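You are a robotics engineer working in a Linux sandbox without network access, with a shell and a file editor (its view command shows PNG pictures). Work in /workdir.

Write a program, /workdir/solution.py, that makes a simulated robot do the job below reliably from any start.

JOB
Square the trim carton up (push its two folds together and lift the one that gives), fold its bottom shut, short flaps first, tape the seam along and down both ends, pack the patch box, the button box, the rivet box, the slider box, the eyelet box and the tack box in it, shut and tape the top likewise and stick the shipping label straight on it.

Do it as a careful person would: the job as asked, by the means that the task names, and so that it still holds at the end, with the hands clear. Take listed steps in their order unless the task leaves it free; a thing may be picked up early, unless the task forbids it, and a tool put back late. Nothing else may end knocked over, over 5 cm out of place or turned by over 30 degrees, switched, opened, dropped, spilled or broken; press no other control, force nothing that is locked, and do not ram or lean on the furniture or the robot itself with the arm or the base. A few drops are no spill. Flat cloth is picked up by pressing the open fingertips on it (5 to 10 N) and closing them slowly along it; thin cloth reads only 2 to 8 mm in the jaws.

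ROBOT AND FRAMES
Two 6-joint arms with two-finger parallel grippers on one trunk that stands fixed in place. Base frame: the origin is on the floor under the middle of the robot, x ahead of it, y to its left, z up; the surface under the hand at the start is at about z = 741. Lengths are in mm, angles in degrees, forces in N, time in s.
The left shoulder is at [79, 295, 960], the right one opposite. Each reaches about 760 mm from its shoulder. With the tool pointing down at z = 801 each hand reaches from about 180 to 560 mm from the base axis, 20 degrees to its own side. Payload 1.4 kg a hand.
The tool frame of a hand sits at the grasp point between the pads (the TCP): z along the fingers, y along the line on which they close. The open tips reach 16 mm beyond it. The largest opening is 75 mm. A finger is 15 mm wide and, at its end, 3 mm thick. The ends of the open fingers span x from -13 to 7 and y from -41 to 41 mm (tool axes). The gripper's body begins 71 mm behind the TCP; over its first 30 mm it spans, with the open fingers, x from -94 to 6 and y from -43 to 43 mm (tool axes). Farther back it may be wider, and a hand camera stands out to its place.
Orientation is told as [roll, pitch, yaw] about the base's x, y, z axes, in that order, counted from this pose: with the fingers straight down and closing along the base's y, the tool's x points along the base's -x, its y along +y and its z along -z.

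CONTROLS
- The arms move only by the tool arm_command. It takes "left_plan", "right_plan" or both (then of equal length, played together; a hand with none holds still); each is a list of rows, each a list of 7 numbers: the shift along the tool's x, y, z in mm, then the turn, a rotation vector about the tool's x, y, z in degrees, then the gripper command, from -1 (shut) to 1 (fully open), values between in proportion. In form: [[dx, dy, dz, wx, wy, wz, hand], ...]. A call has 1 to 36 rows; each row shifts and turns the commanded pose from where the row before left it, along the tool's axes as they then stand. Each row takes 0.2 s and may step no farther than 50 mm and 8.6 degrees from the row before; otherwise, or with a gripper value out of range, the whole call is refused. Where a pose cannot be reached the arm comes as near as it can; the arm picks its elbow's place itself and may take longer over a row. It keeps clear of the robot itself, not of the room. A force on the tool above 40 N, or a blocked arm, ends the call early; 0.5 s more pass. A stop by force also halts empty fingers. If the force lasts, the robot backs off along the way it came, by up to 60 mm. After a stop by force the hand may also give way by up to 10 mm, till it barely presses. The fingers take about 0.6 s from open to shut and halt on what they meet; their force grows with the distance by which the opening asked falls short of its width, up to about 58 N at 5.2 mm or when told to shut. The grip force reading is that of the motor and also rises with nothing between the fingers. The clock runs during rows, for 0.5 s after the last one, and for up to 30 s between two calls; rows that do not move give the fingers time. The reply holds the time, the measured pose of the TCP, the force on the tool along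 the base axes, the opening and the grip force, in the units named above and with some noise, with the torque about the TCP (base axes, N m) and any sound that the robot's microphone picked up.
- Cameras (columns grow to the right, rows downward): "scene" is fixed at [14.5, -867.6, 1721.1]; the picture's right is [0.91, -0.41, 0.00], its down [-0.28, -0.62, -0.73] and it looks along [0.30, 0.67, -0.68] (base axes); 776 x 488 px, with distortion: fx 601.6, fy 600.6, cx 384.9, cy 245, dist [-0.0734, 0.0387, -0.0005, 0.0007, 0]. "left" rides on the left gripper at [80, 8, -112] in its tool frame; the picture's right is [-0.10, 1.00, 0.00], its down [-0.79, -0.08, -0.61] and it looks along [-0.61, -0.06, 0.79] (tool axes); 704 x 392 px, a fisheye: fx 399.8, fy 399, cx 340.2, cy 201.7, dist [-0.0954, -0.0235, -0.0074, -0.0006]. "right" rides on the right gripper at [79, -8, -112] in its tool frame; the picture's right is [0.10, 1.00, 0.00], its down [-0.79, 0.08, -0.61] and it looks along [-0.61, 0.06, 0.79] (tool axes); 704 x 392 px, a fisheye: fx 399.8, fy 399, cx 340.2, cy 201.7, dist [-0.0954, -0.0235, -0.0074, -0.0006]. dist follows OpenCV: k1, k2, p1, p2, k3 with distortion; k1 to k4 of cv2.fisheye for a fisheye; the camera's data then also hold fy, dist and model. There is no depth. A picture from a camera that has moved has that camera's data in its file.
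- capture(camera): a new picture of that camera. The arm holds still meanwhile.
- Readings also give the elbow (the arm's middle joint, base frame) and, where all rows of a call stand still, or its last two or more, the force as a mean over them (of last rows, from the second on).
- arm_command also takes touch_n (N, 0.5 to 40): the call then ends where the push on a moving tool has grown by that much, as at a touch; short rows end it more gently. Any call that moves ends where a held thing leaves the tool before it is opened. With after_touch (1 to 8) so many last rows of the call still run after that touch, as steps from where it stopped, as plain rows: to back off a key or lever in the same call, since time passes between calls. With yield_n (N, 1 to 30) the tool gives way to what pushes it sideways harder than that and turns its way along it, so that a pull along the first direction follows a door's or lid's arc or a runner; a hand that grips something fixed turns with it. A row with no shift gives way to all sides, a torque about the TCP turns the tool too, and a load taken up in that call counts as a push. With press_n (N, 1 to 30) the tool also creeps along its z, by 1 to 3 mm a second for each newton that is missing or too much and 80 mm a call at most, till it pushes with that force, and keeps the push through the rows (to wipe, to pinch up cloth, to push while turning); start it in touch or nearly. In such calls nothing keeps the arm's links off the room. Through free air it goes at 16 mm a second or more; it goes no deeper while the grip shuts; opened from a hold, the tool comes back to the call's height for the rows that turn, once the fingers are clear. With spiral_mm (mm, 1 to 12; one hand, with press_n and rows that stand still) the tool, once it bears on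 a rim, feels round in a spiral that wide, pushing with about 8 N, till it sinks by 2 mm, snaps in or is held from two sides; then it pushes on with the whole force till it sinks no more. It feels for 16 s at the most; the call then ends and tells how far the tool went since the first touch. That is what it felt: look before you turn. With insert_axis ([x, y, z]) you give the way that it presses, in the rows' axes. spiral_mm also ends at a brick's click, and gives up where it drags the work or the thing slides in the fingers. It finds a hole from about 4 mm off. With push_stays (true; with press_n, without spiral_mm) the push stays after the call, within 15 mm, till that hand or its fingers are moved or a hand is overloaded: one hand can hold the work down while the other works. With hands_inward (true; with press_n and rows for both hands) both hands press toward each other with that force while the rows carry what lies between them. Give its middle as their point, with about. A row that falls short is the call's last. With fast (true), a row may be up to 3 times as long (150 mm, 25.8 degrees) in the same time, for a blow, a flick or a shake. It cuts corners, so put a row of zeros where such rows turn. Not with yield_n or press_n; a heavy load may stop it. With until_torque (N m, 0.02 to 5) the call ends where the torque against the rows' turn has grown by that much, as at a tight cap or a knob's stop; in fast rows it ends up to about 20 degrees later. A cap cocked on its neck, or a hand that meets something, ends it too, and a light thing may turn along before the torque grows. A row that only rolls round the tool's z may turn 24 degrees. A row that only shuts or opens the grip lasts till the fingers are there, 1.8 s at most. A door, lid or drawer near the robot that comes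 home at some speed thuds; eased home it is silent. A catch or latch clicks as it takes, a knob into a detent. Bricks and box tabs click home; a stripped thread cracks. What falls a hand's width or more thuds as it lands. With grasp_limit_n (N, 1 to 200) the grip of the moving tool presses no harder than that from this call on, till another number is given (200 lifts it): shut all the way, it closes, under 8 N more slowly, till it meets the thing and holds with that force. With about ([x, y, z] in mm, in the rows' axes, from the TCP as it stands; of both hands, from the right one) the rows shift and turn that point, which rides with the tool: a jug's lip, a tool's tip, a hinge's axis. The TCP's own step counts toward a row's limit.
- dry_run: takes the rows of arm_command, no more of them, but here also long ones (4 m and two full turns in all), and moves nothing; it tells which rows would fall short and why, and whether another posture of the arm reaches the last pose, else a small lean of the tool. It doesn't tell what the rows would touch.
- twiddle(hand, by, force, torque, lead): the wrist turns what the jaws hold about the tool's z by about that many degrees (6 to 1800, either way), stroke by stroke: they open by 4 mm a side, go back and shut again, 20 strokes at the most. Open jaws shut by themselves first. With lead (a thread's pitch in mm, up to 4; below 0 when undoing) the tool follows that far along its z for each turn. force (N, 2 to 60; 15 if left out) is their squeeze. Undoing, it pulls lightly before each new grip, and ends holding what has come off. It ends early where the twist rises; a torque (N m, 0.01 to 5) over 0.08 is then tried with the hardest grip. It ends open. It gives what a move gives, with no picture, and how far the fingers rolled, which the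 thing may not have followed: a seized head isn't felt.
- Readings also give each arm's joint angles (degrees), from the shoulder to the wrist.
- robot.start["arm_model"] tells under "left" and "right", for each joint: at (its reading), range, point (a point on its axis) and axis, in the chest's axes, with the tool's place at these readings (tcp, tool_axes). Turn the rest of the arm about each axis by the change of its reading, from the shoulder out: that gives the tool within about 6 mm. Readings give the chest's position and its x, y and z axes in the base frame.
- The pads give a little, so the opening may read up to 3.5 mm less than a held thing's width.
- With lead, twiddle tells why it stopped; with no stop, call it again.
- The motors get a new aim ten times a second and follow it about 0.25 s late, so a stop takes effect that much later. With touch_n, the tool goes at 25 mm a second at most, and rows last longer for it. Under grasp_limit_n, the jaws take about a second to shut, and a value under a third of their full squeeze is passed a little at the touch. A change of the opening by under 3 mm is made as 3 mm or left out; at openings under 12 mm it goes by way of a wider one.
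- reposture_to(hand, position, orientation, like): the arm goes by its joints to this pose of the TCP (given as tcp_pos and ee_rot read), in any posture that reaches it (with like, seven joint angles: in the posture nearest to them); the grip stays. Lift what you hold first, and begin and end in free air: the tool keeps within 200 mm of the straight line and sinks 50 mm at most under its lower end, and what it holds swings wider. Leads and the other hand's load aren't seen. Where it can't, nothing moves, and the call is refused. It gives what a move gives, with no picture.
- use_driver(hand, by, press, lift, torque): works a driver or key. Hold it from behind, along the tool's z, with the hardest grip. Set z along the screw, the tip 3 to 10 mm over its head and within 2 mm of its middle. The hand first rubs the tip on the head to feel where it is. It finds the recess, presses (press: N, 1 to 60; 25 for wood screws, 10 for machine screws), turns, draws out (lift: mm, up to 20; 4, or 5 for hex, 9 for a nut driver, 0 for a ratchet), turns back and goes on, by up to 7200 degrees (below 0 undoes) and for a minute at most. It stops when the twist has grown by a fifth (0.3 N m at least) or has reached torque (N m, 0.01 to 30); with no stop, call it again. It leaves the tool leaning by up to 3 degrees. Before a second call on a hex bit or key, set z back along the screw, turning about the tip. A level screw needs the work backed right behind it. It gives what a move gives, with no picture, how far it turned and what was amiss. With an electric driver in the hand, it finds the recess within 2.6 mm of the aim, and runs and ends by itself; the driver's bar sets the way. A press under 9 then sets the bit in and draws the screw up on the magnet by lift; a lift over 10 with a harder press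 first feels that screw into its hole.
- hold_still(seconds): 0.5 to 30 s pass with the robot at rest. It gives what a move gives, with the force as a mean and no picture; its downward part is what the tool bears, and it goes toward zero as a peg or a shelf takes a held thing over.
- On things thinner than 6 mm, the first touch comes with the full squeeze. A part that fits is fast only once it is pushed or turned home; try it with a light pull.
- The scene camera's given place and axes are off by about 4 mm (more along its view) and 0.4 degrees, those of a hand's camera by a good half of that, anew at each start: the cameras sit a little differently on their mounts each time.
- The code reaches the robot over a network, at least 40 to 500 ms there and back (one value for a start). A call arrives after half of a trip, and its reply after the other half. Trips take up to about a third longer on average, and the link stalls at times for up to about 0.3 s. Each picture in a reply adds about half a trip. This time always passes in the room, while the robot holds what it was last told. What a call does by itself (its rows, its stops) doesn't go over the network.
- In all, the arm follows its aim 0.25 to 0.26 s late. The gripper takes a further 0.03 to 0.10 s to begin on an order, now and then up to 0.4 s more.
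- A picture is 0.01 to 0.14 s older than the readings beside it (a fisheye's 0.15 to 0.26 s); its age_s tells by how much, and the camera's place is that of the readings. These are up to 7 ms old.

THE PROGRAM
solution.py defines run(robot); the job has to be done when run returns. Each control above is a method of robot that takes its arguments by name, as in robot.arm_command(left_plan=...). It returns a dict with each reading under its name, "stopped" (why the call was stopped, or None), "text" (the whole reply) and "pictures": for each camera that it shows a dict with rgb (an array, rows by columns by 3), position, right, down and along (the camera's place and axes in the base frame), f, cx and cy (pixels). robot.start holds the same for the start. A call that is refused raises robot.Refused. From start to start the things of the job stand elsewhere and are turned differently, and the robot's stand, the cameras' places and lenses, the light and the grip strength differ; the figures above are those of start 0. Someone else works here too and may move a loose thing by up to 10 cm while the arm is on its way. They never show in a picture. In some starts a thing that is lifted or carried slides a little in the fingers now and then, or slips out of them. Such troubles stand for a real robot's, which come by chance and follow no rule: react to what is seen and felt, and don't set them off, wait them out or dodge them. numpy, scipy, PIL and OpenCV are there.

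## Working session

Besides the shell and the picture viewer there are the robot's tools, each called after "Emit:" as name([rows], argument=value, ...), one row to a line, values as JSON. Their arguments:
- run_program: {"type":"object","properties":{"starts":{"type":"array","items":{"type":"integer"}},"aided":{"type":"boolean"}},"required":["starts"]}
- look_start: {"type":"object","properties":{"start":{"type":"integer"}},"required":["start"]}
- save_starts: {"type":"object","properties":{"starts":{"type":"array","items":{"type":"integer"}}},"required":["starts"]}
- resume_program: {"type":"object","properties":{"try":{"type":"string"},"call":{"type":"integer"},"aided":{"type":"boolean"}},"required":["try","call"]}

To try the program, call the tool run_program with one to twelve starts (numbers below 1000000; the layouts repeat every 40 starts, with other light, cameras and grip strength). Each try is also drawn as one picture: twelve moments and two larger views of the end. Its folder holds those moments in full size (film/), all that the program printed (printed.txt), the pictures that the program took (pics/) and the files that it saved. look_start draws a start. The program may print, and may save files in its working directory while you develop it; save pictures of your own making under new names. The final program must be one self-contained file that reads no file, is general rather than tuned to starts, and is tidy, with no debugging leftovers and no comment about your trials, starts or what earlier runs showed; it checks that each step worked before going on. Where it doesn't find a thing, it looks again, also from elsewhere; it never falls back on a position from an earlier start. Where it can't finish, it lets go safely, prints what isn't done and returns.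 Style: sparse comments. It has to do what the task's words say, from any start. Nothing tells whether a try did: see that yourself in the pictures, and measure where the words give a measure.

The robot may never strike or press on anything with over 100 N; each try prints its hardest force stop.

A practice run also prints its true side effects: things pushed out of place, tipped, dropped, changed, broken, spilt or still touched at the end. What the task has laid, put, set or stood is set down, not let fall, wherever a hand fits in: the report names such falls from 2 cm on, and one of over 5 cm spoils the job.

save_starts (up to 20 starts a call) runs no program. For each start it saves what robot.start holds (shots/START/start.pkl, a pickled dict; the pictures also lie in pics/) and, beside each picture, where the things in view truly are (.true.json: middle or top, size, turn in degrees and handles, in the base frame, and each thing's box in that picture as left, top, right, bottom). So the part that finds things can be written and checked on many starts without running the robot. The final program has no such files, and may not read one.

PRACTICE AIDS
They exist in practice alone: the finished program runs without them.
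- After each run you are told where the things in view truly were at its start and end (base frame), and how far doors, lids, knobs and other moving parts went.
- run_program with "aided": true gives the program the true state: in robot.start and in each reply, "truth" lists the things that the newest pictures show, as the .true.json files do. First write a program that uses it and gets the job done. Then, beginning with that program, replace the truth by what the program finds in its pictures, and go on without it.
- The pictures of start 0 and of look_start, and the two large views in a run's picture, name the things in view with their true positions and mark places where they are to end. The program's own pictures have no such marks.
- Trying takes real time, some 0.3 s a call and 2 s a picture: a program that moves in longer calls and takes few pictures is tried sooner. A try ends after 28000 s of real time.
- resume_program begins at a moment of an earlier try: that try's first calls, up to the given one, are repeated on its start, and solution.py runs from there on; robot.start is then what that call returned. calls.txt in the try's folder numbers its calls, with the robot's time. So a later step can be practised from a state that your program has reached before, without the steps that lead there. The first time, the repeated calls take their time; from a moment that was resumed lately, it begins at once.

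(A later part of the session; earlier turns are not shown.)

```bash
cd /workdir && wc -l src/* && grep -n "def " src/d_see.py src/h_boxes.py
```

```text
   203 src/a_math.py
   348 src/b_arms.py
   112 src/b_shapes.py
    69 src/c_calib.py
   483 src/d_see.py
   214 src/e_grips.py
   408 src/f_job.py
   201 src/g_tape.py
   308 src/h_boxes.py
    87 src/i_label.py
    41 src/z_run.py
  2474 total
src/d_see.py:17:def hsv(rgb):
src/d_see.py:22:def white_balance(views):
src/d_see.py:30:def blur(image, sigma):
src/d_see.py:34:def edge_maps(rgb):
src/d_see.py:50:def atlases(view):
src/d_see.py:60:    def keep(layer, *maps):
src/d_see.py:76:def evidence(view, level, local, layers):
src/d_see.py:86:def hidden(eye, points, sheets):
src/d_see.py:95:def faces(box):
src/d_see.py:103:    def __init__(self, centre, R, spacing, sheets=(), source=None):
src/d_see.py:107:    def row(self, length):
src/d_see.py:111:    def dots(self, points, paint, weight=1.0, along=(0, 0, 0)):
src/d_see.py:116:    def outline(self, sheet, weight=1.0, paint=None):
src/d_see.py:121:    def fill(self, sheet, paint, weight=1.0, wider=1.5):
src/d_see.py:126:    def moved(self, shift, angle):
src/d_see.py:132:    def probes(self, view):
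src/d_see.py:145:    def scores(self, views, level=1, shifts=((0, 0, 0),), turns=(0,)):
src/d_see.py:156:    def support(self, views):
src/d_see.py:164:    def settled(self, views, steps):
src/d_see.py:175:def square(reach, step):
src/d_see.py:180:def best(pairs):
src/d_see.py:184:def locate(shapes, views, shifts, turns, count=6, steps=(2.5, 1.5, 0.7)):
src/d_see.py:198:def close_up(shapes, view, reach, turns):
src/d_see.py:205:def sure(shape, views, edges, paint, share=0.15):
src/d_see.py:212:def showing(views, point, screens=()):
src/d_see.py:220:def tape_band(carton, way=1, length=LONG):
src/d_see.py:224:def carton_shape(carton, spacing=8):
src/d_see.py:239:def carton_of(shape, shear=None, flaps=None):
src/d_see.py:244:def fit_carton(views, guess, loose=(), wide=False):
src/d_see.py:267:def bare_end(view, carton, out):
src/d_see.py:277:def find_flat_carton(views):
src/d_see.py:288:def painted(views, paint, spots, radius=0):
src/d_see.py:300:def level_grid(z, step=5):
src/d_see.py:304:def blobs(views, paint, z, size, table, count=4, radius=0):
src/d_see.py:313:def search(views, spots, fit, screens=(), possible=bool):
src/d_see.py:326:def box_shape(name, place, R, paper, spacing=5):
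src/d_see.py:342:def box_of(name, shape):
src/d_see.py:349:def box_about(name, tipped, views, spot, paper="white"):
src/d_see.py:356:def fit_box(view, name, guess, share=0.17):
src/d_see.py:368:def find_box(views, name, table, others, boxes, tipped):
src/d_see.py:370:    def possible(shape):
src/d_see.py:378:def in_carton(views, name, carton):
src/d_see.py:386:def gun_shape(origin, R, spacing=6):
src/d_see.py:399:def fit_gun(view, guess):
src/d_see.py:404:def fit_roller(view, guess, across):
src/d_see.py:416:def gun_about(views, spot):
src/d_see.py:422:def find_gun(views, table):
src/d_see.py:427:def label_shape(centre, R, feeder, spacing=5):
src/d_see.py:439:def fit_label(view, guess, feeder=False):
src/d_see.py:445:def label_about(views, spot):
src/d_see.py:451:def find_label(views, table):
src/d_see.py:456:def find_leaflet(views):
src/d_see.py:472:    def __init__(self, views):
src/d_see.py:479:    def under(self, points, beyond=0):
src/d_see.py:482:    def holds(self, points, margin=8):
src/h_boxes.py:4:    def mind_boxes(self, but=None):
src/h_boxes.py:7:    def look_for_box(self, name, views=()):
src/h_boxes.py:13:        def find(pictures):
src/h_boxes.py:26:    def see_box(self, s, name, guess, others=()):
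src/h_boxes.py:42:    def see_box_again(self, s, name, guess, afar):
src/h_boxes.py:52:    def grasp(self, s, name, how):
src/h_boxes.py:79:    def pick(self, s, name, how):
src/h_boxes.py:85:    def leave_box(self, s, name, goal):
src/h_boxes.py:94:    def packing_grip(self, box):
src/h_boxes.py:97:    def free_grips(self, box, leeway):
src/h_boxes.py:104:    def has_room(self, box):
src/h_boxes.py:108:    def rolling_grip(self, box):
src/h_boxes.py:117:    def next_grip(self, box):
src/h_boxes.py:120:    def lay_flat(self, name, s, flip, lean):
src/h_boxes.py:126:    def plan_nudge(self, box, leeway):
src/h_boxes.py:144:    def nudge(self, name):
src/h_boxes.py:171:    def intrusion(self, spot):
src/h_boxes.py:175:    def plan_shift(self, name):
src/h_boxes.py:182:        def elbow_room(spot):
src/h_boxes.py:185:        def merit(spot):
src/h_boxes.py:189:        def options(s, how, spot):
src/h_boxes.py:212:    def shift_one(self, names):
src/h_boxes.py:227:    def neighbours(self, names):
src/h_boxes.py:231:    def free(self, names):
src/h_boxes.py:239:    def intruders(self, depth):
src/h_boxes.py:242:    def clear_work_area(self, move, depth):
src/h_boxes.py:249:    def make_room(self):
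src/h_boxes.py:259:    def pack(self, name):
src/h_boxes.py:278:    def put_in(self, name, held):
src/h_boxes.py:284:        def over_slot(up):
```

```bash
cd /workdir && cat src/h_boxes.py
```

```text
    # ------------------------------------------------------------ the boxes

    def mind_boxes(self, but=None):
        self.arms.room["boxes"] = [box for name, box in self.boxes.items() if name != but]

    def look_for_box(self, name, views=()):
        """A box that left the fingers over the open carton and is nowhere on the table has fallen in."""
        room, is_open = self.arms.room, self.carton and self.carton.end[2] > 0.5
        others = room["leaflet"] + room["feeder"] + faces(room["feeder"][0]) + [(centre, R, half + 35) for centre, R, half in room["gun"]]
        others += [self.carton.body(), *self.carton.panels()] if is_open else []

        def find(pictures):
            box = find_box(pictures, name, self.table, others, self.boxes.values(), tipped=not views)
            return box or self.lost_over_carton and len(pictures) > len(SEARCH)

        self.boxes.pop(name, None)
        self.mind_boxes()
        box = self.look_for(name, find, "left", views)
        note("%s found" % name, found=box)
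        if isinstance(box, tuple):
            self.boxes[name] = box
        self.lost_over_carton = False
        self.mind_boxes()

    def see_box(self, s, name, guess, others=()):
        """Takes over where a box lies, from close by, and also some others if they show well."""
        view = self.arms.picture(s)
        box = fit_box(view, name, guess)
        note(name, keep=("box", [view], name, guess), found=box)
        if box is None:
            raise Failed("the %s is not where it was" % name)
        self.boxes[name] = on_table(box)
        for other in others:
            if showing([view], self.boxes[other][0], faces(box)):
                seen = fit_box(view, other, self.boxes[other], 0.45)
                if seen and (seen[2] == self.boxes[other][2]).all():
                    self.boxes[other] = on_table(seen)
                note(other, found=self.boxes[other])
        return box

    def see_box_again(self, s, name, guess, afar):
        """From very near, a neighbour may hide the box; the hand then draws back for the look."""
        with suppress(Failed):
            return self.see_box(s, name, guess)
        near = self.arms.cmd[s]
        self.arms.go(**{s: [afar] * 3})
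        box = self.see_box(s, name, guess)
        self.arms.go(step=20, **{s: near})
        return box

    def grasp(self, s, name, how):
        """Shuts a hand on a box; returns the box's pose in the hand."""
        arms, box, self.handled = self.arms, self.boxes[name], name
        afar = back(box_grip(box, *how), 85)
        self.mind_boxes()
        self.park(OTHER[s])
        arms.travel(grip=OPEN, still=2, **{s: afar})
        for ahead in (30, 0):
            guess, box = box, self.see_box(s, name, box, self.neighbours([name])) if ahead else self.see_box_again(s, name, box, afar)
            self.mind_boxes(name)
            pose = box_grip(box, *how)
            with arms.supposing(OPEN, "table"):
                room = arms.ease(s, [pose, back(pose, 30)])
            self.leeway[name] += 8 * (room < 0)
            if room < 0 or (box[2] != guess[2]).any() or norm((box[0] - guess[0]) @ pose[1] / (2, 1, 3)) > 10 + ahead / 2:
                self.handled = None
                raise Failed("the %s lies otherwise than planned for" % name)
            arms.reach(s, back(pose, ahead), 3 if ahead else 1, 15 + ahead / 6)
        arms.jaws(s, SHUT, grasp_limit_n=14)
        width = arms.jaws(s, SHUT)
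        if not -5 < width - 2 * box[2][how[0]] < 3 + abs(how[3]) / 3:
            raise Failed("the %s is not in the fingers" % name)
        centre, R = in_hand(arms.pose(s), box[0], box[1])
        arms.holds[s], self.taken_at[s], self.leeway[name] = width - abs(how[3]) / 3, pose, 0
        note("grasped %s %s w %.1f" % (name, how, width))
        return centre * V(1, 0, 1), R

    def pick(self, s, name, how):
        arms, held, half = self.arms, self.grasp(s, name, how), self.boxes[name][2]
        arms.load[s] = np.array([[*held[0] + held[1] @ ((half - 14) * V(i, j, -1)), 16] for i in (1, -1) for j in (1, -1)])
        arms.go(step=20, **{s: arms.first_in_reach(s, raised(arms.cmd[s], 50), back(raised(arms.cmd[s], 30), 25), back(arms.cmd[s], 60))})
        return held

    def leave_box(self, s, name, goal):
        arms = self.arms
        arms.release(s)
        arms.jaws(s, OPEN)
        arms.go(**{s: [back(arms.cmd[s], 70)] * 3})
        self.see_box(s, name, goal)
        self.mind_boxes()
        self.handled = None

    def packing_grip(self, box):
        return self.arms.easiest("left", [(how, approach(box_grip(box, *how))) for how in ((1, 1, 0, 0, -10), (1, -1, 0, 0, -10))])

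    def free_grips(self, box, leeway):
        """The hands and grips that have room around a box, the surest first."""
        grips = [(axis, flip, lean, twist, end * np.sign(lean) * (box[2][1 - axis] - 12)) for end in (0, 1) for twist in (0, 15, -15, 30, -30)
                 for lean in (0, 15, 25, 35, 42, 50, -15, -28)[end:] for axis in (1, 0) for flip in (1, -1) if axis or not twist or box[2][0] < 30]
        grips.sort(key=lambda how: 2 * (how[0] == 0 and box[2][0] > 30) + (not 0 <= how[2] < 45))
        return ((s, how) for s in SIDES for how in grips if self.arms.ease(s, approach(box_grip(box, *how)), 5) > 6 + leeway)

    def has_room(self, box):
        room = self.arms.room
        return self.table.holds(footprint([box])) and distance(footprint([box]), room["boxes"] + room["carton"] + room["leaflet"]) > 8

    def rolling_grip(self, box):
        """The room, and the best hand and grip, for rolling a box that has tipped over back onto a broad side."""
        options = [(-99, None)]
        for s, flip, lean in itertools.product(SIDES, (1, -1), (40, 50, 30)):
            way, goal = box_roll(box, flip, lean)
            if self.has_room(goal):
                options.append((self.arms.ease(s, [back(way[0], 85), *way, back(way[-1], 70)], 0), (s, flip, lean)))
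        return max(options, key=lambda option: option[0])

    def next_grip(self, box):
        return self.rolling_grip(box) if is_tipped(box) else self.packing_grip(box)

    def lay_flat(self, name, s, flip, lean):
        self.grasp(s, name, (0, flip, lean, 0))
        way, goal = box_roll(self.boxes[name], flip, lean)
        self.arms.go(step=10, **{s: way[1:]})
        self.leave_box(s, name, goal)

    def plan_nudge(self, box, leeway):
        """The hand, way, slant and length of a push that brings a box toward where it can be gripped; or None."""
        arms, pushes = self.arms, []
        for way in (rz(angle) @ box[1][:, 0] for angle in range(0, 360, 90)):
            clear = itertools.takewhile(lambda far, way=way: self.has_room(shifted(box, way * far)), range(30, 211, 20))
            with arms.supposing(OPEN):
                pushes += itertools.islice(((far, way) for far in clear if any(self.free_grips(shifted(box, way * (far - 10)), leeway))), 1)
        slants = [slanted(lean, spin) for lean in (0, 20, -20, 35, -35, 48, -48, 60, -60) for spin in range(0, 360, 15)]
        for depth, (far, way), s in itertools.product((14, 6, 0), sorted(pushes, key=lambda push: push[0] - 15 * push[1][1]), SIDES):
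            far = min(far, 60 if depth else 30)
            options = ((R, box_nudge(box, way, R) + box_nudge(box, way, R, far + 9)) for R in slants if depth_behind(way, R) > depth)
            with arms.supposing(SHUT):
                room, R = arms.easiest(s, options, 12)
            if room > 6:
                note("nudge %s %s depth %.0f from %s by %s room %.0f" % (s, I(R[:, 2] * 100), depth_behind(way, R), box[0][:2], I(way * far), room))
                return s, way, R, far
        return None

    def nudge(self, name):
        """Pushes a box that no hand can grip; tells whether there is room for that."""
        arms, guess = self.arms, self.boxes[name]
        self.mind_boxes(name)
        plan = self.plan_nudge(guess, self.leeway[name])
        if not plan:
            return False
        (s, way, R, far), self.handled = plan, name
        self.mind_boxes()
        self.park(OTHER[s])
        arms.travel(grip=SHUT, still=4, **{s: box_nudge(guess, way, R)[2]})
        box = self.see_box(s, name, guess)
        if norm((box[0] - guess[0])[:2]) < 15 and (box[2] == guess[2]).all():
            start, end = box_nudge(box, way, R), box_nudge(box, way, R, far + 9)
            arms.reach(s, start[1], 2)
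            arms.reach(s, start[0], 2, step=8)
            if depth_behind(way, R) > 6:
                for part in np.linspace(0, far + 9, 4)[1:]:
                    arms.reach(s, box_nudge(box, way, R, part)[0], step=8)
            else:
                arms.go(step=6, **{s: [arms.bend(s, pose, way * pull - EZ * 3, TIP) for pose, pull in ((start[0], 0), (end[0], 1))]})
            arms.go(step=12, **{s: end[1:] + end[2:] * 2})
            self.see_box(s, name, shifted(box, way * far))
        self.mind_boxes()
        self.handled = None
        return True

    def intrusion(self, spot):
        """How far a spot lies inside the area that the work on the carton takes."""
        return max(0, np.interp(spot[0], (520, 660), (self.work_edge, 190)) - spot[1])

    def plan_shift(self, name):
        """The hand, grip and goal that move a box out of the work area and to where it can be packed, as far as may be; or None."""
        arms, box = self.arms, self.boxes[name]
        self.mind_boxes(name)
        others = np.array([b[0][:2] for b in arms.room["boxes"]] + [(0, 0)])
        grid = [V(x, y) for x in range(270, 641, 20) for y in range(100, 561, 20) if x > self.table.near + 45 and y < self.table.left - 28]

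        def elbow_room(spot):
            return np.linalg.norm(others - spot, axis=1).min()

        def merit(spot):
            far = norm(spot - V(60, 300))
            return min(elbow_room(spot), 100) - abs(far - 370) / 6 - max(far - 485, 0) - abs(spot[1] - 380) / 20

        def options(s, how, spot):
            goals = (box_at(box, spot, yaw) for yaw in range(0, 360, 15))
            goals = [goal for goal in goals if apart([goal], arms.room["boxes"]) > 12 and self.has_room(goal)]
            rooms = [arms.ease(s, approach(box_grip(goal, *how), 70), 7) for goal in goals]
            return [(min(room, self.next_grip(goal)[0]), (s, how, goal)) for room, goal in zip(rooms, goals) if room > 8]

        grid = sorted((p for p in grid if norm(p - box[0][:2]) > 30 and elbow_room(p) > 60), key=merit, reverse=True)
        grips = list(itertools.islice(self.free_grips(box, self.leeway[name]), 5))
        if grips and grips[0][0] == "left":
            depths = [0, *range(20, int(self.intrusion(box[0])) - 29, 20)]
            tiers = [[p for p in grid if depth - 20 < self.intrusion(p) <= depth] for depth in depths]
        else:
            tiers = [[p for p in grid if norm(p - V(60, -300)) < 660]]
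        for spots in tiers:
            plans = []
            for (s, how), spot in itertools.product(grips, spots[:40]):
                plans += options(s, how, spot) if s == grips[0][0] else []
                if any(room > 8 for room, _ in plans):
                    break
            if plans:
                return best(plans)
        return None

    def shift_one(self, names):
        """Moves the first of these boxes that can be moved; tells whether there was one."""
        for name in names:
            with self.arms.supposing(OPEN):
                plan = self.plan_shift(name)
            if plan:
                s, how, goal = plan
                note("shift %s %s %s from %s to %s" % (name, s, how, self.boxes[name][0][:2], goal[0][:2]))
                pose = holding(self.pick(s, name, how), *goal[:2])
                self.arms.travel(**{s: raised(pose, 50)})
                self.arms.reach(s, raised(pose, -2), step=20)
                self.leave_box(s, name, goal)
                return True
        return False

    def neighbours(self, names):
        return [other for other, box in self.boxes.items() if other not in names
                and min(norm(box[0] - self.boxes[name][0]) for name in names) < 150]

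    def free(self, names):
        """Moves one of these boxes, or else one that is in their way, at a pinch with tighter grips; tells whether it could."""
        if self.shift_one(names) or any(map(self.nudge, names)) or self.shift_one(self.neighbours(names)):
            return True
        tight = [name for name in names if self.leeway[name]]
        self.leeway.update(dict.fromkeys(tight, 0))
        return bool(tight) and self.free(tight)

    def intruders(self, depth):
        return sorted((name for name, box in self.boxes.items() if self.intrusion(box[0]) > depth), key=lambda name: self.boxes[name][0][0])

    def clear_work_area(self, move, depth):
        for _ in range(14):
            names = self.intruders(depth)
            if not names or not move(names):
                break
        self.mind_boxes()

    def make_room(self):
        self.work_edge = max(300, self.squaring_place("boxes").centre[1] + 380)
        self.clear_work_area(self.shift_one, 5)
        self.centre_flat_carton()
        self.clear_work_area(self.free, 45)
        for name in self.intruders(45):
            self.look_for_box(name)
            self.clear_work_area(self.free, 45)
        self.clear_work_area(self.shift_one, 5)

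    def pack(self, name):
        self.settle((392, 35), -15, 16, 5)
        self.work_edge = 240
        for _ in range(8):
            if name not in self.boxes:
                return
            self.mind_boxes(name)
            with self.arms.supposing(OPEN):
                room, how = self.next_grip(self.boxes[name])
            if room < 6 + self.leeway[name]:
                if not self.free([name]):
                    break
            elif is_tipped(self.boxes[name]):
                self.lay_flat(name, *how)
            else:
                self.put_in(name, self.pick("left", name, how))
        self.handled = name
        raise Failed("the %s cannot be reached" % name)

    def put_in(self, name, held):
        arms, carton = self.arms, self.carton
        side, height, roll = SLOTS[name]
        half, out = BOXES[name] / 2, np.sign(side)
        floor = V(*carton.centre[:2], TABLE + 4)

        def over_slot(up):
            tilt, R = turn(carton.seam, roll * out), carton.R
            R = R @ rz(180) if holding(held, floor, R)[1][:, 0] @ carton.seam < 0 else R
            return holding(held, floor + EZ * (height + up) + carton.across * side + tilt @ (carton.across * out * half[1] + EZ * half[2]), tilt @ R)

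        way = [(floor + EZ * z - carton.seam * (10 + 100 * tip) + carton.across * 6,
                axes(-EZ - (carton.seam + carton.across * 0.6) * tip, carton.seam)) for z, tip in ((240, 0.25), (160, 0), (85 + height * 0.9, 0))]
        arms.travel(left=way[0])
        arms.go(left=way[1:], step=25)
        arms.reach("left", over_slot(40), 3, tolerance=2)
        arms.reach("left", over_slot(-1))
        arms.release("left")
        arms.jaws("left", opening(2 * half[1] + 7))
        arms.reach("left", back(over_slot(0), 28))
        arms.go(left=way[:0:-1], step=25)
        view = arms.picture("left")
        note("packed", self, keep=("packed", [view], name, carton))
        arms.go(left=way[0])
        if not in_carton([view], name, carton):
            raise Failed("the %s is not in the carton" % name)
        del self.boxes[name]
        self.handled = None
        if not self.boxes:
            self.watch()
```

```bash
cd /workdir && sed -n 100,216p src/d_see.py && sed -n 322,385p src/d_see.py && grep -n "def box_at\|def is_tipped\|def on_table\|def box_roll\|def box_grip\|^BOXES\|^TILTS" -A9 src/b_shapes.py src/e_grips.py src/a_math.py | head -90
```

```text
class Shape:
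    """What a thing should look like: points on its edges, points of a known paint, and the sheets that hide them."""

    def __init__(self, centre, R, spacing, sheets=(), source=None):
        self.centre, self.R, self.spacing, self.sheets, self.source = V(*centre), R, spacing, list(sheets), source
        self.rows = np.zeros((0, 8))

    def row(self, length):
        n = max(1, round(length / self.spacing))
        return (np.arange(n) + 0.5) / n * 2 - 1

    def dots(self, points, paint, weight=1.0, along=(0, 0, 0)):
        """Points of a paint, or with none, points on an edge that runs along."""
        rows = np.column_stack([points, np.broadcast_to(along, points.shape), np.tile([LAYER.get(paint, -1), weight], (len(points), 1))])
        self.rows = np.vstack([self.rows, rows])

    def outline(self, sheet, weight=1.0, paint=None):
        centre, R, half = sheet
        for i, way in itertools.product((0, 1), (1, -1)):
            self.dots(centre + R[:, i] * half[i] * way + np.outer(self.row(2 * half[1 - i]), R[:, 1 - i] * half[1 - i]), paint, weight, R[:, 1 - i])

    def fill(self, sheet, paint, weight=1.0, wider=1.5):
        centre, R, half = sheet
        grid = np.array(list(itertools.product(*(self.row(2 * h / wider) * h for h in half[:2]))))
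        self.dots(centre + grid @ R[:, :2].T, paint, weight)

    def moved(self, shift, angle):
        T, centre = rz(angle), self.centre + shift
        out = Shape(centre, T @ self.R, self.spacing, [(centre + T @ (c - self.centre), T @ R, half) for c, R, half in self.sheets], self.source)
        out.rows = np.column_stack([centre + (self.rows[:, :3] - self.centre) @ T.T, self.rows[:, 3:6] @ T.T, self.rows[:, 6:]])
        return out

    def probes(self, view):
        """The points that a picture can show, with the map to look each up in, and its weight."""
        rows = self.rows[~hidden(view.p, self.rows[:, :3], self.sheets)] if self.sheets else self.rows
        uv = view.project(rows[:, :3])
        du, dv = (view.project(rows[:, :3] + rows[:, 3:6]) - uv).T
        edge, angle, weights = rows[:, 6] < 0, np.arctan2(dv, du), rows[:, 7].copy()
        # Points that crowd in the picture, as on edges that fall on each other, count as one.
        places = np.column_stack([uv / 10, np.cos(2 * angle) * 2 * edge, np.sin(2 * angle) * 2 * edge])
        for layer in np.unique(rows[:, 6]):
            alike = rows[:, 6] == layer
            weights[alike] /= np.maximum(1 - cdist(places[alike], places[alike]), 0).sum(1)
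        return rows[:, :3], np.where(edge, np.round(angle / math.pi * BINS) % BINS, rows[:, 6]), weights

    def scores(self, views, level=1, shifts=((0, 0, 0),), turns=(0,)):
        """The evidence for the shape, turned about the upright (rows) and shifted (columns)."""
        total = np.zeros((len(turns), len(shifts)))
        for view in views:
            points, layers, weights = self.probes(view)
            moves = np.float32(shifts @ view.R)[:, None]
            for k, angle in enumerate(turns if len(points) else ()):
                local = np.float32(((points - self.centre) @ rz(angle).T + self.centre - view.p) @ view.R)
                total[k] += evidence(view, level, local + moves, layers) @ weights
        return total

    def support(self, views):
        """The mean evidence for the edges in sight, that for the paints, and the share of all points that is in sight."""
        rows = [(evidence(view, 1, ((points - view.p) @ view.R)[None], layers)[0], layers >= BINS, weights,
                 evidence(view, 1, ((points - view.p) @ view.R)[None], LAYER["any"])[0] > 0.5)
                for view in views for points, layers, weights in [self.probes(view)]]
        found, paint, weights, seen = map(np.concatenate, zip(*rows))
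        return *(found[k] @ weights[k] / (np.abs(weights[k]).sum() + 1e-9) for k in (seen & ~paint, seen & paint)), seen.sum() / len(self.rows)

    def settled(self, views, steps):
        """The score and the shape after small level moves toward more evidence; steps of over 2 mm go by the coarse maps."""
        shape, radius = self, np.linalg.norm(self.rows[:, :2] - self.centre[:2], axis=1).mean()
        for step in steps:
            shifts, turns = square(2, 1) * step, np.arange(-2, 3) * step * 45 / radius
            scores = shape.scores(views, int(step <= 2), shifts, turns)
            i, j = np.unravel_index(scores.argmax(), scores.shape)
            shape = shape.moved(shifts[j], turns[i])
        return scores.max(), shape


def square(reach, step):
    steps = np.arange(-(reach // step), reach // step + 1) * step
    return np.array([(x, y, 0) for x in steps for y in steps], float)


def best(pairs):
    return max(pairs, key=lambda pair: pair[0])[1]


def locate(shapes, views, shifts, turns, count=6, steps=(2.5, 1.5, 0.7)):
    """Of several shapes, the one that fits best, moved to where it does."""
    peaks = []
    for shape in shapes:
        scores = shape.scores(views, 0, shifts, turns)
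        top = scores.max(0)
        for _ in range(count):
            k = top.argmax()
            peaks.append((top[k], shape, shifts[k], turns[scores[:, k].argmax()]))
            top = np.where(np.linalg.norm(shifts - shifts[k], axis=1) < shape.spacing, -np.inf, top)
    peaks.sort(key=lambda peak: -peak[0])
    return best(shape.moved(shift, angle).settled(views, steps) for _, shape, shift, angle in peaks[:count])


def close_up(shapes, view, reach, turns):
    """Like locate, in one near picture; the thing's height is left free, as the hand's own may be a little off."""
    ray = unit(shapes[0].centre - view.p)
    shape = locate([shape.moved(ray * far, 0) for shape in shapes for far in (-9, 0, 9)], [view], square(reach, 2.5), turns, 6, (2.1, 1))
    return best(shape.moved(ray * far, 0).settled([view], (1, 0.5)) for far in np.arange(-6, 7, 1.5))


def sure(shape, views, edges, paint, share=0.15):
    """Whether the pictures bear a fitted shape out."""
    found = shape.support(views)
    note("   support %s" % I(V(*found) * 100))
    return found[0] > edges and found[1] > paint and found[2] > share


def showing(views, point, screens=()):
    """The pictures that show a point, the nearest first."""
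    views = [view for view in views if evidence(view, 0, ((point - view.p) @ view.R)[None, None], LAYER["any"]) > 0.3]
    return sorted((view for view in views if not screens or not hidden(view.p, point[None], screens)), key=lambda view: norm(view.p - point))

                fits.append(((edges + 0.3 * paint) * min(share / 2 + 0.3, 1), (shape, near)))
    return best(fits)[0] if fits and (sure(*best(fits), 0.08, 0, 0.3) or sure(*best(fits), 0.04, 0.25, 1.5)) else None


def box_shape(name, place, R, paper, spacing=5):
    """R's last column points out of the label, whose paper is only pale in a hand's shade; the long sides bear print."""
    half = BOXES[name] / 2
    centre = V(*place[:2], TABLE + np.abs(R[2]) @ half)
    sheets, label = faces(block(centre, half, R)), block(centre + R[:, 2] * half[2], half * V(0.88, 0.8, 0), R)
    shape = Shape(centre, R, spacing, sheets)
    for k, sheet in enumerate(sheets):
        shape.outline(sheet, 0.6)
        if k != 4:
            shape.fill(sheet, BOX_PAINT[name], 0.3 if k in (2, 3) else 0.6)
    shape.outline(label)
    shape.fill(label, paper, 0.3)
    shape.outline(block(label[0], half * V(0.94, 0.9, 0), R), 0.3, BOX_PAINT[name])
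    return shape


def box_of(name, shape):
    """The block, with its longer level side first, that a fitted box fills."""
    up = np.abs(shape.R[2]).argmax()
    order = [i for i in range(3) if i != up] + [up]
    return block(shape.centre, BOXES[name][order] / 2, rz(heading(shape.R[:, order[0]])))


def box_about(name, tipped, views, spot, paper="white"):
    tilts = (np.eye(3), turn(EX, 180), turn(EX, 90), turn(EX, -90), turn(EY, 90), turn(EY, -90))[:6 if tipped else 1]
    shapes = [shape.moved(0, yaw) for shape in [box_shape(name, spot, R, paper, 8) for R in tilts] for yaw in range(0, 180, 15)]
    shape = locate(shapes, views, square(28, 4), (0,))
    return box_shape(name, shape.centre, shape.R, paper)


def fit_box(view, name, guess, share=0.17):
    """The box near a guess, however it lies; or None."""
    shape = box_shape(name, *guess[:2], "pale")
    shape = close_up([shape.moved(np.minimum(guess[0] - shape.centre, 0), yaw) for yaw in (-15, 0, 15)], view, 20, (-5, 0, 5))
    if shape.support([view])[1] < 0.7:
        shape = close_up([shape, box_about(name, True, [view], guess[0], "pale")], view, 5, (-2, 0, 2))
    centre, R, half = box_of(name, shape)
    if sure(shape, [view], 0.1, 0.08 if is_tipped((centre, R, half)) else 0.2, share) or sure(shape, [view], 0.03, 0.6, share):
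        return centre, R if R[:, 0] @ guess[1][:, 0] > 0 else R @ rz(180), half
    return None


def find_box(views, name, table, others, boxes, tipped):
    """A box anywhere on the table but at the blocks of other things and boxes."""
    def possible(shape):
        return table.holds(shape.centre) and distance([shape.centre], others) > 8 and all(norm((shape.centre - box[0])[:2]) > 20 for box in boxes)

    spots = [spot for spot in blobs(views, BOX_PAINT[name], TABLE + 16, 55, table, 16, 30) if distance([spot], others) > 8]
    shape = search(views, spots, partial(box_about, name, tipped), others, possible)
    return shape and box_of(name, shape)


def in_carton(views, name, carton):
    """Whether a box's colour shows through the mouth of the open carton."""
    mouth = carton.top() + EZ * 30 + (square(100, 2) * V(1, 0.7, 0)).reshape(101, 101, 3) @ carton.R.T
    seen = [(evidence(view, 1, (mouth - view.p) @ view.R, LAYER[BOX_PAINT[name]]) > 0.3).sum() for view in views]
    note("   %s in the carton: %s" % (name, seen))
    return max(seen) > 6


src/b_shapes.py:7:BOXES = {"patch box": V(68, 50, 36), "button box": V(65, 45, 34), "rivet box": V(60, 42, 30),
src/b_shapes.py-8-         "slider box": V(60, 42, 30), "eyelet box": V(55, 40, 28), "tack box": V(55, 40, 28)}
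src/b_shapes.py-9-LABEL, FEEDER_TOP = V(76, 44), 815.0
src/b_shapes.py-10-GUN_HEIGHT, ROLLER, HUB = 769.0, V(173, -36, 0), V(61, 26.5, 26)
src/b_shapes.py-11-
src/b_shapes.py-12-
src/b_shapes.py-13-def upright(yaw):
src/b_shapes.py-14-    """A carton's axes with the worked end on top; at yaw 0 the seam runs along y."""
src/b_shapes.py-15-    return rz(yaw) @ np.column_stack([EY, -EX, EZ])
src/b_shapes.py-16-
--
src/b_shapes.py:76:def box_at(box, spot, yaw):
src/b_shapes.py-77-    return block(V(*spot, TABLE + box[2][2]), box[2], rz(yaw))
src/b_shapes.py-78-
src/b_shapes.py-79-
src/b_shapes.py:80:def on_table(box):
src/b_shapes.py-81-    return box_at(box, box[0][:2], heading(box[1][:, 0]))
src/b_shapes.py-82-
src/b_shapes.py-83-
src/b_shapes.py:84:def is_tipped(box):
src/b_shapes.py-85-    return box[2][2] > box[2].min()
src/b_shapes.py-86-
src/b_shapes.py-87-
src/b_shapes.py-88-def gun_blocks(origin, R):
src/b_shapes.py-89-    """The gun's origin lies 65 mm ahead of the middle of its handle; R's columns run ahead, toward the roll and up."""
src/b_shapes.py-90-    return [block(origin + R @ V(*at), half, R) for at, half in
src/b_shapes.py-91-            (((-62, 0, 0), (63, 12, 16)), ((61, 28, 0), (56, 56, 29)), ((140, -15, 0), (43, 32, 29)))]
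src/b_shapes.py-92-
src/b_shapes.py-93-
--
src/e_grips.py:8:def box_grip(box, axis, flip, lean=0, twist=0, off=0):
src/e_grips.py-9-    """The jaws close along the box's length (axis 0) or width (axis 1)."""
src/e_grips.py-10-    centre, R, half = box
src/e_grips.py-11-    along = np.cross(R[:, 2], R[:, axis] * flip)
src/e_grips.py-12-    side = turn(R[:, 2], twist) @ along
src/e_grips.py-13-    H = axes(-R[:, 2] * cos(lean) - side * sin(lean), side)
src/e_grips.py-14-    return centre + R[:, 2] * (half[2] - 9) + along * off - H @ PAD, H
src/e_grips.py-15-
src/e_grips.py-16-
src/e_grips.py:17:def box_roll(box, flip, lean):
src/e_grips.py-18-    """A grip, then its way, that rolls a tipped box over its far edge onto a broad side; and where the box ends."""
src/e_grips.py-19-    centre, R, half = box
src/e_grips.py-20-    (p, H), side = box_grip(box, 0, flip, lean), np.cross(EZ, R[:, 0] * flip)
src/e_grips.py-21-    edge = centre - side * half[1] - EZ * half[2]
src/e_grips.py-22-    way = [(edge + EZ * angle / 20 + T @ (p - edge), T @ H) for angle in (0, 21, 42, 62) for T in [turn(np.cross(side, EZ), angle)]]
src/e_grips.py-23-    flat = block(edge - side * half[2] + EZ * half[1], half[[0, 2, 1]], R)
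src/e_grips.py-24-    return way, flat if half[0] > half[2] else block(flat[0], half[[2, 0, 1]], R @ rz(90))
src/e_grips.py-25-
src/e_grips.py-26-
```

```bash
cd /workdir && grep -n "patch box\|otherwise" runs/131_start245/log.txt | cut -c1-230 | tail -32; ls runs/131_start245 | grep box | tail -20; grep -n "tack box\|otherwise" runs/131_start246/log.txt | cut -c1-230 | tail -22; cat tmp/lib.py
```

```text
212:#352 search patch box
213:#352 patch box found 524,570,766 161 h50 e 0,2,1 3.2 tilt 90 sup 29,59,163
214:#352 shift patch box left (1, -1, 35, 15, np.float64(0.0)) from [524.  570.5] to [370. 500.]
215:#354 patch box 528,571,760 158 h50 e -3,0,-5 -0.0 tilt 90 sup 39,89,52
217:#358 patch box NONE sup 2,81,41 2,81,41
218:#360 patch box 528,571,760 158 h50 e -4,0,-5 0.1 tilt 90 sup 38,92,51
219:#364 grasped patch box (1, -1, 35, 15, np.float64(0.0)) w 36.0
220:#370 patch box 374,502,760 -149 h50 e -6,2,-5 0.8 tilt 90 sup 54,90,33
221:#372 patch box 367,500,762 -151 h50 e 1,-1,-3 -0.6 tilt 90 sup 57,50,44
223:#375 patch box 363,508,767 -151 h36 e 1,-9,2 -1.4 tilt 90 sup 22,78,42
224:#375 TROUBLE the patch box lies otherwise than planned for pack:2310>lay_flat:2159>grasp:2106
226:#383 patch box 372,500,760 -149 h50 e -3,2,-5 0.8 tilt 90 sup 51,85,35
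228:#383 TROUBLE the patch box lies otherwise than planned for pack:2312>pick:2118>grasp:2106
230:#389 patch box 367,501,761 -151 h50 e 1,-1,-4 -0.6 tilt 90 sup 59,51,44
232:#393 patch box 362,508,766 -151 h36 e 2,-10,1 -0.7 tilt 90 sup 22,78,42
233:#393 TROUBLE the patch box lies otherwise than planned for pack:2310>lay_flat:2159>grasp:2106
235:#401 patch box 371,500,760 -148 h50 e -2,1,-5 1.8 tilt 90 sup 50,85,35
237:#401 TROUBLE the patch box lies otherwise than planned for pack:2312>pick:2118>grasp:2106
239:#407 patch box 367,501,761 -151 h50 e 1,-2,-4 -0.8 tilt 90 sup 58,51,44
241:#411 patch box 361,509,766 -150 h36 e 2,-11,1 -0.1 tilt 90 sup 22,79,42
242:#411 TROUBLE the patch box lies otherwise than planned for pack:2310>lay_flat:2159>grasp:2106
244:#419 patch box 371,500,759 -149 h50 e -3,1,-6 0.8 tilt 90 sup 52,83,35
246:#419 TROUBLE the patch box lies otherwise than planned for pack:2312>pick:2118>grasp:2106
248:#425 patch box 368,500,762 -150 h50 e 0,0,-3 -0.3 tilt 90 sup 57,52,44
250:#429 patch box 362,507,767 -150 h36 e 2,-9,2 -0.3 tilt 90 sup 23,78,42
251:#429 TROUBLE the patch box lies otherwise than planned for pack:2310>lay_flat:2159>grasp:2106
253:#437 patch box 370,499,759 -150 h50 e -1,2,-6 0.5 tilt 90 sup 53,84,35
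255:#437 TROUBLE the patch box lies otherwise than planned for pack:2312>pick:2118>grasp:2106
257:#443 patch box 367,501,762 -151 h50 e 1,-1,-3 -0.6 tilt 90 sup 58,51,44
259:#446 patch box 362,509,766 -152 h36 e 1,-11,1 -1.7 tilt 90 sup 21,77,43
260:#446 TROUBLE the patch box lies otherwise than planned for pack:2310>lay_flat:2159>grasp:2106
261:FAILED #446 pack the patch box: the patch box lies otherwise than planned for
see_323_box.pkl
see_327_box.pkl
see_354_box.pkl
see_358_box.pkl
see_360_box.pkl
see_370_box.pkl
see_372_box.pkl
see_375_box.pkl
see_383_box.pkl
see_389_box.pkl
see_393_box.pkl
see_401_box.pkl
see_407_box.pkl
see_411_box.pkl
see_419_box.pkl
see_425_box.pkl
see_429_box.pkl
see_437_box.pkl
see_443_box.pkl
see_446_box.pkl
285:#544 shift tack box left (0, -1, 0, 0, np.float64(0.0)) from [538.  379.8] to [430. 380.]
286:#546 tack box 531,395,762 28 h40 e 0,17,2 1.3 tilt 90 sup 14,29,44
287:#550 tack box 531,395,754 27 h40 e -1,17,-6 -0.4 tilt 90 sup 15,58,42
288:#553 grasped tack box (0, -1, 0, 0, np.float64(0.0)) w 54.5
289:#559 tack box 429,377,758 29 h40 e 0,14,-2 -1.6 tilt 90 sup 13,47,43
290:#561 tack box 443,357,751 34 h28 e 1,-11,-9 3.0 tilt 90 sup 35,100,43
291:#561 TROUBLE the tack box lies otherwise than planned for pack:2310>lay_flat:2159>grasp:2106
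293:#569 tack box 438,368,757 31 h40 e 3,2,-3 -0.4 tilt 90 sup 48,75,36
294:#569 TROUBLE the tack box lies otherwise than planned for pack:2312>pick:2118>grasp:2106
296:#575 tack box 444,356,750 34 h28 e 1,-12,-10 3.1 tilt 90 sup 28,100,44
297:#575 TROUBLE the tack box lies otherwise than planned for pack:2310>lay_flat:2159>grasp:2106
299:#583 tack box 438,366,758 30 h40 e 2,0,-2 -1.0 tilt 90 sup 47,75,36
300:#583 TROUBLE the tack box lies otherwise than planned for pack:2312>pick:2118>grasp:2106
302:#589 tack box 445,354,750 34 h28 e 1,-14,-10 2.7 tilt 90 sup 28,100,44
303:#589 TROUBLE the tack box lies otherwise than planned for pack:2310>lay_flat:2159>grasp:2106
305:#597 tack box 438,367,758 30 h40 e 2,1,-2 -0.6 tilt 90 sup 47,70,36
306:#597 TROUBLE the tack box lies otherwise than planned for pack:2312>pick:2118>grasp:2106
308:#603 tack box 444,354,750 33 h28 e 1,-13,-10 2.2 tilt 90 sup 31,100,44
309:#603 TROUBLE the tack box lies otherwise than planned for pack:2310>lay_flat:2159>grasp:2106
311:#611 tack box 438,367,757 30 h40 e 3,1,-3 -0.6 tilt 90 sup 47,76,36
312:#611 TROUBLE the tack box lies otherwise than planned for pack:2312>pick:2118>grasp:2106
313:FAILED #611 pack the tack box: the tack box lies otherwise than planned for
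import glob,pickle,json,os,sys
src = "".join(open(f).read() for f in sorted(glob.glob("/workdir/src/*.py")))
exec(src)
np.set_printoptions(suppress=True, linewidth=200, precision=1)
def note(*a,**k): pass
def scene_cam(run, img=None):
    d=glob.glob('/workdir/runs/%s'%run)[0]; j=json.load(open(d+'/pics/000_scene.json'))
    j=j.get('camera',j); j['rgb']=cv2.imread(img or d+'/pics/000_scene.png')[...,::-1].copy(); return Cam(j)
def edges_of(b):
    c,R,h=b; P=[c+R@(h*V(i,j,0)) for i,j in ((1,1),(1,-1),(-1,-1),(-1,1))]; return list(zip(P,P[1:]+P[:1]))
def draw(cam,img,segs,col=(0,255,255),sc=1):
    for a,b in segs:
        uv=(cam.project(np.linspace(a,b,12))+0.5)*sc-0.5; cv2.polylines(img,[np.round(uv*8).astype(np.int32)],False,col,1,cv2.LINE_AA,3)
    return img
def load(f):
    kind, vs, args = pickle.load(open(f,'rb')); out=[]
    for v in vs:
        c=object.__new__(Cam); c.__dict__.update(v); c.rgb=cv2.imdecode(v['rgb'],1); out.append(c)
    def un(x):
        if isinstance(x,tuple) and len(x)==2 and isinstance(x[0],str) and x[0]=='Carton':
            c=object.__new__(Carton); c.__dict__.update(x[1]); return c
        return x
    return kind,out,[un(x) for x in args]
def save(f,ims,cols=None,gamma=1):
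    if not isinstance(ims,list): ims=[ims]
    cols=cols or len(ims)
    ims=[np.dstack([i]*3) if i.ndim==2 else i for i in ims]
    h=max(i.shape[0] for i in ims); w=max(i.shape[1] for i in ims)
    ims=[np.pad(i,((0,h-i.shape[0]+2),(0,w-i.shape[1]+2),(0,0))) for i in ims]
    while len(ims)%cols: ims.append(ims[0]*0)
    m=np.vstack([np.hstack(ims[k:k+cols]) for k in range(0,len(ims),cols)])[:,:,::-1]
    cv2.imwrite(f,(255*(np.clip(m,0,255)/255.)**gamma).astype(np.uint8))
def I(v): return ",".join("%d" % round(x) for x in np.ravel(v))
def surveys():
    d={}
    for f in sorted(glob.glob('/workdir/runs/*/see_*survey.pkl')): d[int(f.split('/')[-2].split('start')[1])]=f
    return dict(sorted(d.items()))
def seen(views): return {n:t for v in views for n,t in v.truth.items()}
_d=open('/workdir/devlib.py').read()
exec(_d[_d.index('def true_carton'):_d.index('LAYOUT = ')])
def cartons(pat='*'):
    return sorted(glob.glob('/workdir/runs/%s/see_*_carton.pkl'%pat))
def name(f): return f.split('/')[-2].replace('_start',':')+':'+f.split('see_')[1][:3]
def path(n,kind):
    a,b,c=n.split(':'); return '/workdir/runs/%s_start%s/see_%s_%s.pkl'%(a,b,c,kind)
WB=pickle.load(open('/workdir/tmp/wb.pkl','rb')) if os.path.exists('/workdir/tmp/wb.pkl') else {}
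_load=load
def load(f):
    k,vs,a=_load(f); st=int(f.split('/')[-2].split('start')[1])
    for v in vs:
        if not hasattr(v,'gain'): v.gain=WOOD/WB.get(st,WB[0])[getattr(v,'side','left')]
        if not hasattr(v,'robot'): v.robot=np.zeros((0,4))
    return k,vs,a
```

```bash
cd /workdir/tmp && export OMP_NUM_THREADS=1 && grep -n "def box_err\|tilt %" -B3 -A12 ../devlib.py | head -70; cat > tb.py <<'E'
exec(open('lib.py').read())
ims=[]
for n in ['131:245:375','131:245:383','131:246:546','131:246:561']:
    k,vs,a=load(path(n,'box')); v=vs[0]
    print(n,a[0],v.truth.get(a[0]))
    ims.append(v.rgb)
save('m.png',ims,2,0.8)
E
python3 tb.py; ls ../runs/*/see_*_box.pkl | wc -l
```

```text
94-    t = T.get(name)
95-    if t:
96-        c = V(*t["handles"][0]) + rz(t["yaw"]) @ EX * 65 if "gun" in name else V(*t["centre"])
97:        out += " e %s %.1f tilt %s" % (I((found[0] - c) @ found[1]), wrap(heading(found[1][:, 0]) - t["yaw"] - 90 * ("label" in name), 180), t.get("tilt"))
98-    return out
99-SUPPORT = []
100-def note(text, job=None, *frame, roller=None, cams=(), clamp=None, keep=None, found=0, check=None, error=None):
101-    if not text: return
102-    if text.startswith("   support"): SUPPORT.append(text.split()[-1]); return
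103-    if error:
104-        if REC.mock: raise error
105-        text += " %s %s" % (error, where(error))
106-    if keep: dump(*keep)
107-    if not isinstance(found, int) or found is True: text += against(text, found, seen(keep[1]) if keep else REC.truth if "found" in text else REC.cur)
108-    if check:
109-        T = seen(check); text += " table %d %d %d" % (job.table.near, job.table.left, job.table.right)
131:245:375 patch box {'name': 'patch box', 'centre': [368.0, 500.0, 765.0], 'size': [68.0, 50.0, 36.0], 'yaw': 30.0, 'tilt': 90, 'foot_top_z': [740.0, 790.0]}
131:245:383 patch box {'name': 'patch box', 'centre': [368.0, 500.0, 765.0], 'size': [68.0, 50.0, 36.0], 'yaw': 30.0, 'tilt': 90, 'foot_top_z': [740.0, 790.0]}
131:246:546 tack box {'name': 'tack box', 'centre': [539.0, 380.0, 760.0], 'size': [55.0, 40.0, 28.0], 'yaw': 27.0, 'tilt': 90, 'foot_top_z': [740.0, 780.0]}
131:246:561 tack box {'name': 'tack box', 'centre': [436.0, 365.0, 760.0], 'size': [55.0, 40.0, 28.0], 'yaw': 31.0, 'tilt': 90, 'foot_top_z': [740.0, 780.0]}
4637
```

View /workdir/tmp/m.png

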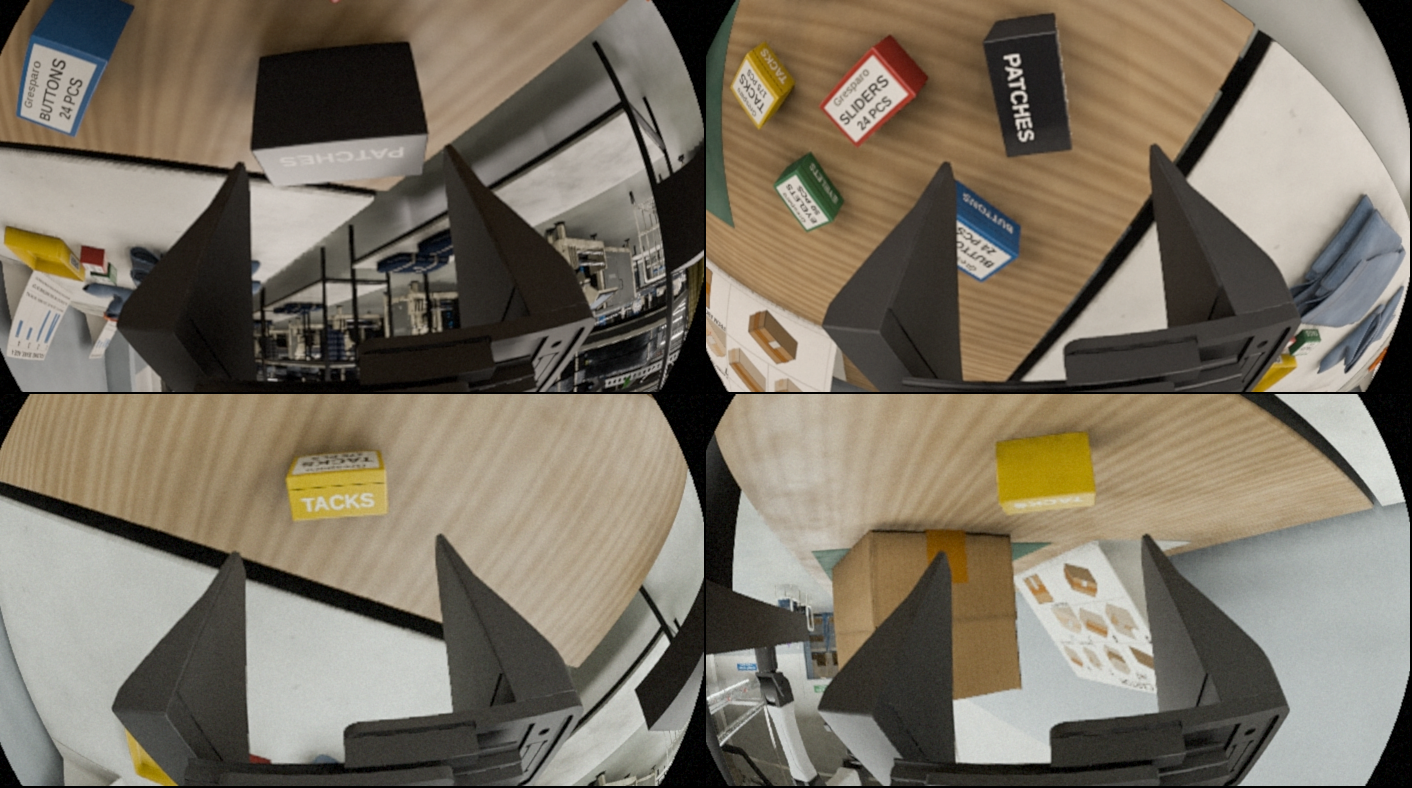

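```bash
cd /workdir/tmp && export OMP_NUM_THREADS=1 && cat > tb0.py <<'E'
exec(open('lib.py').read())
out=[]
for f in sorted(glob.glob('/workdir/runs/*/see_*_box.pkl')):
    try: kind,vs,a=pickle.load(open(f,'rb'))
    except Exception as e: continue
    t=vs[0].get('truth',{}).get(a[0])
    if not t: continue
    if (t.get('tilt') or 0)>30 or is_tipped(a[1]): out.append(f)
pickle.dump(out,open('tipped.pkl','wb')); print(len(out), len({f.split('/')[-2] for f in out}))
E
time python3 tb0.py; cat ed.py
```

```text
202 8
def sub(f,a,b):
    f='/workdir/'+f; s=open(f).read(); assert s.count(a)==1,(f,a,s.count(a)); open(f,'w').write(s.replace(a,b))
def between(f,a,z,b):
    """replace from the start of a up to (not including) z"""
    f='/workdir/'+f; s=open(f).read(); assert s.count(a)==1,(f,a,s.count(a)); i=s.index(a); j=s.index(z,i+1) if z else len(s); open(f,'w').write(s[:i]+b+s[j:])
real	0m8.720s
user	0m0.991s
sys	0m1.012s
```

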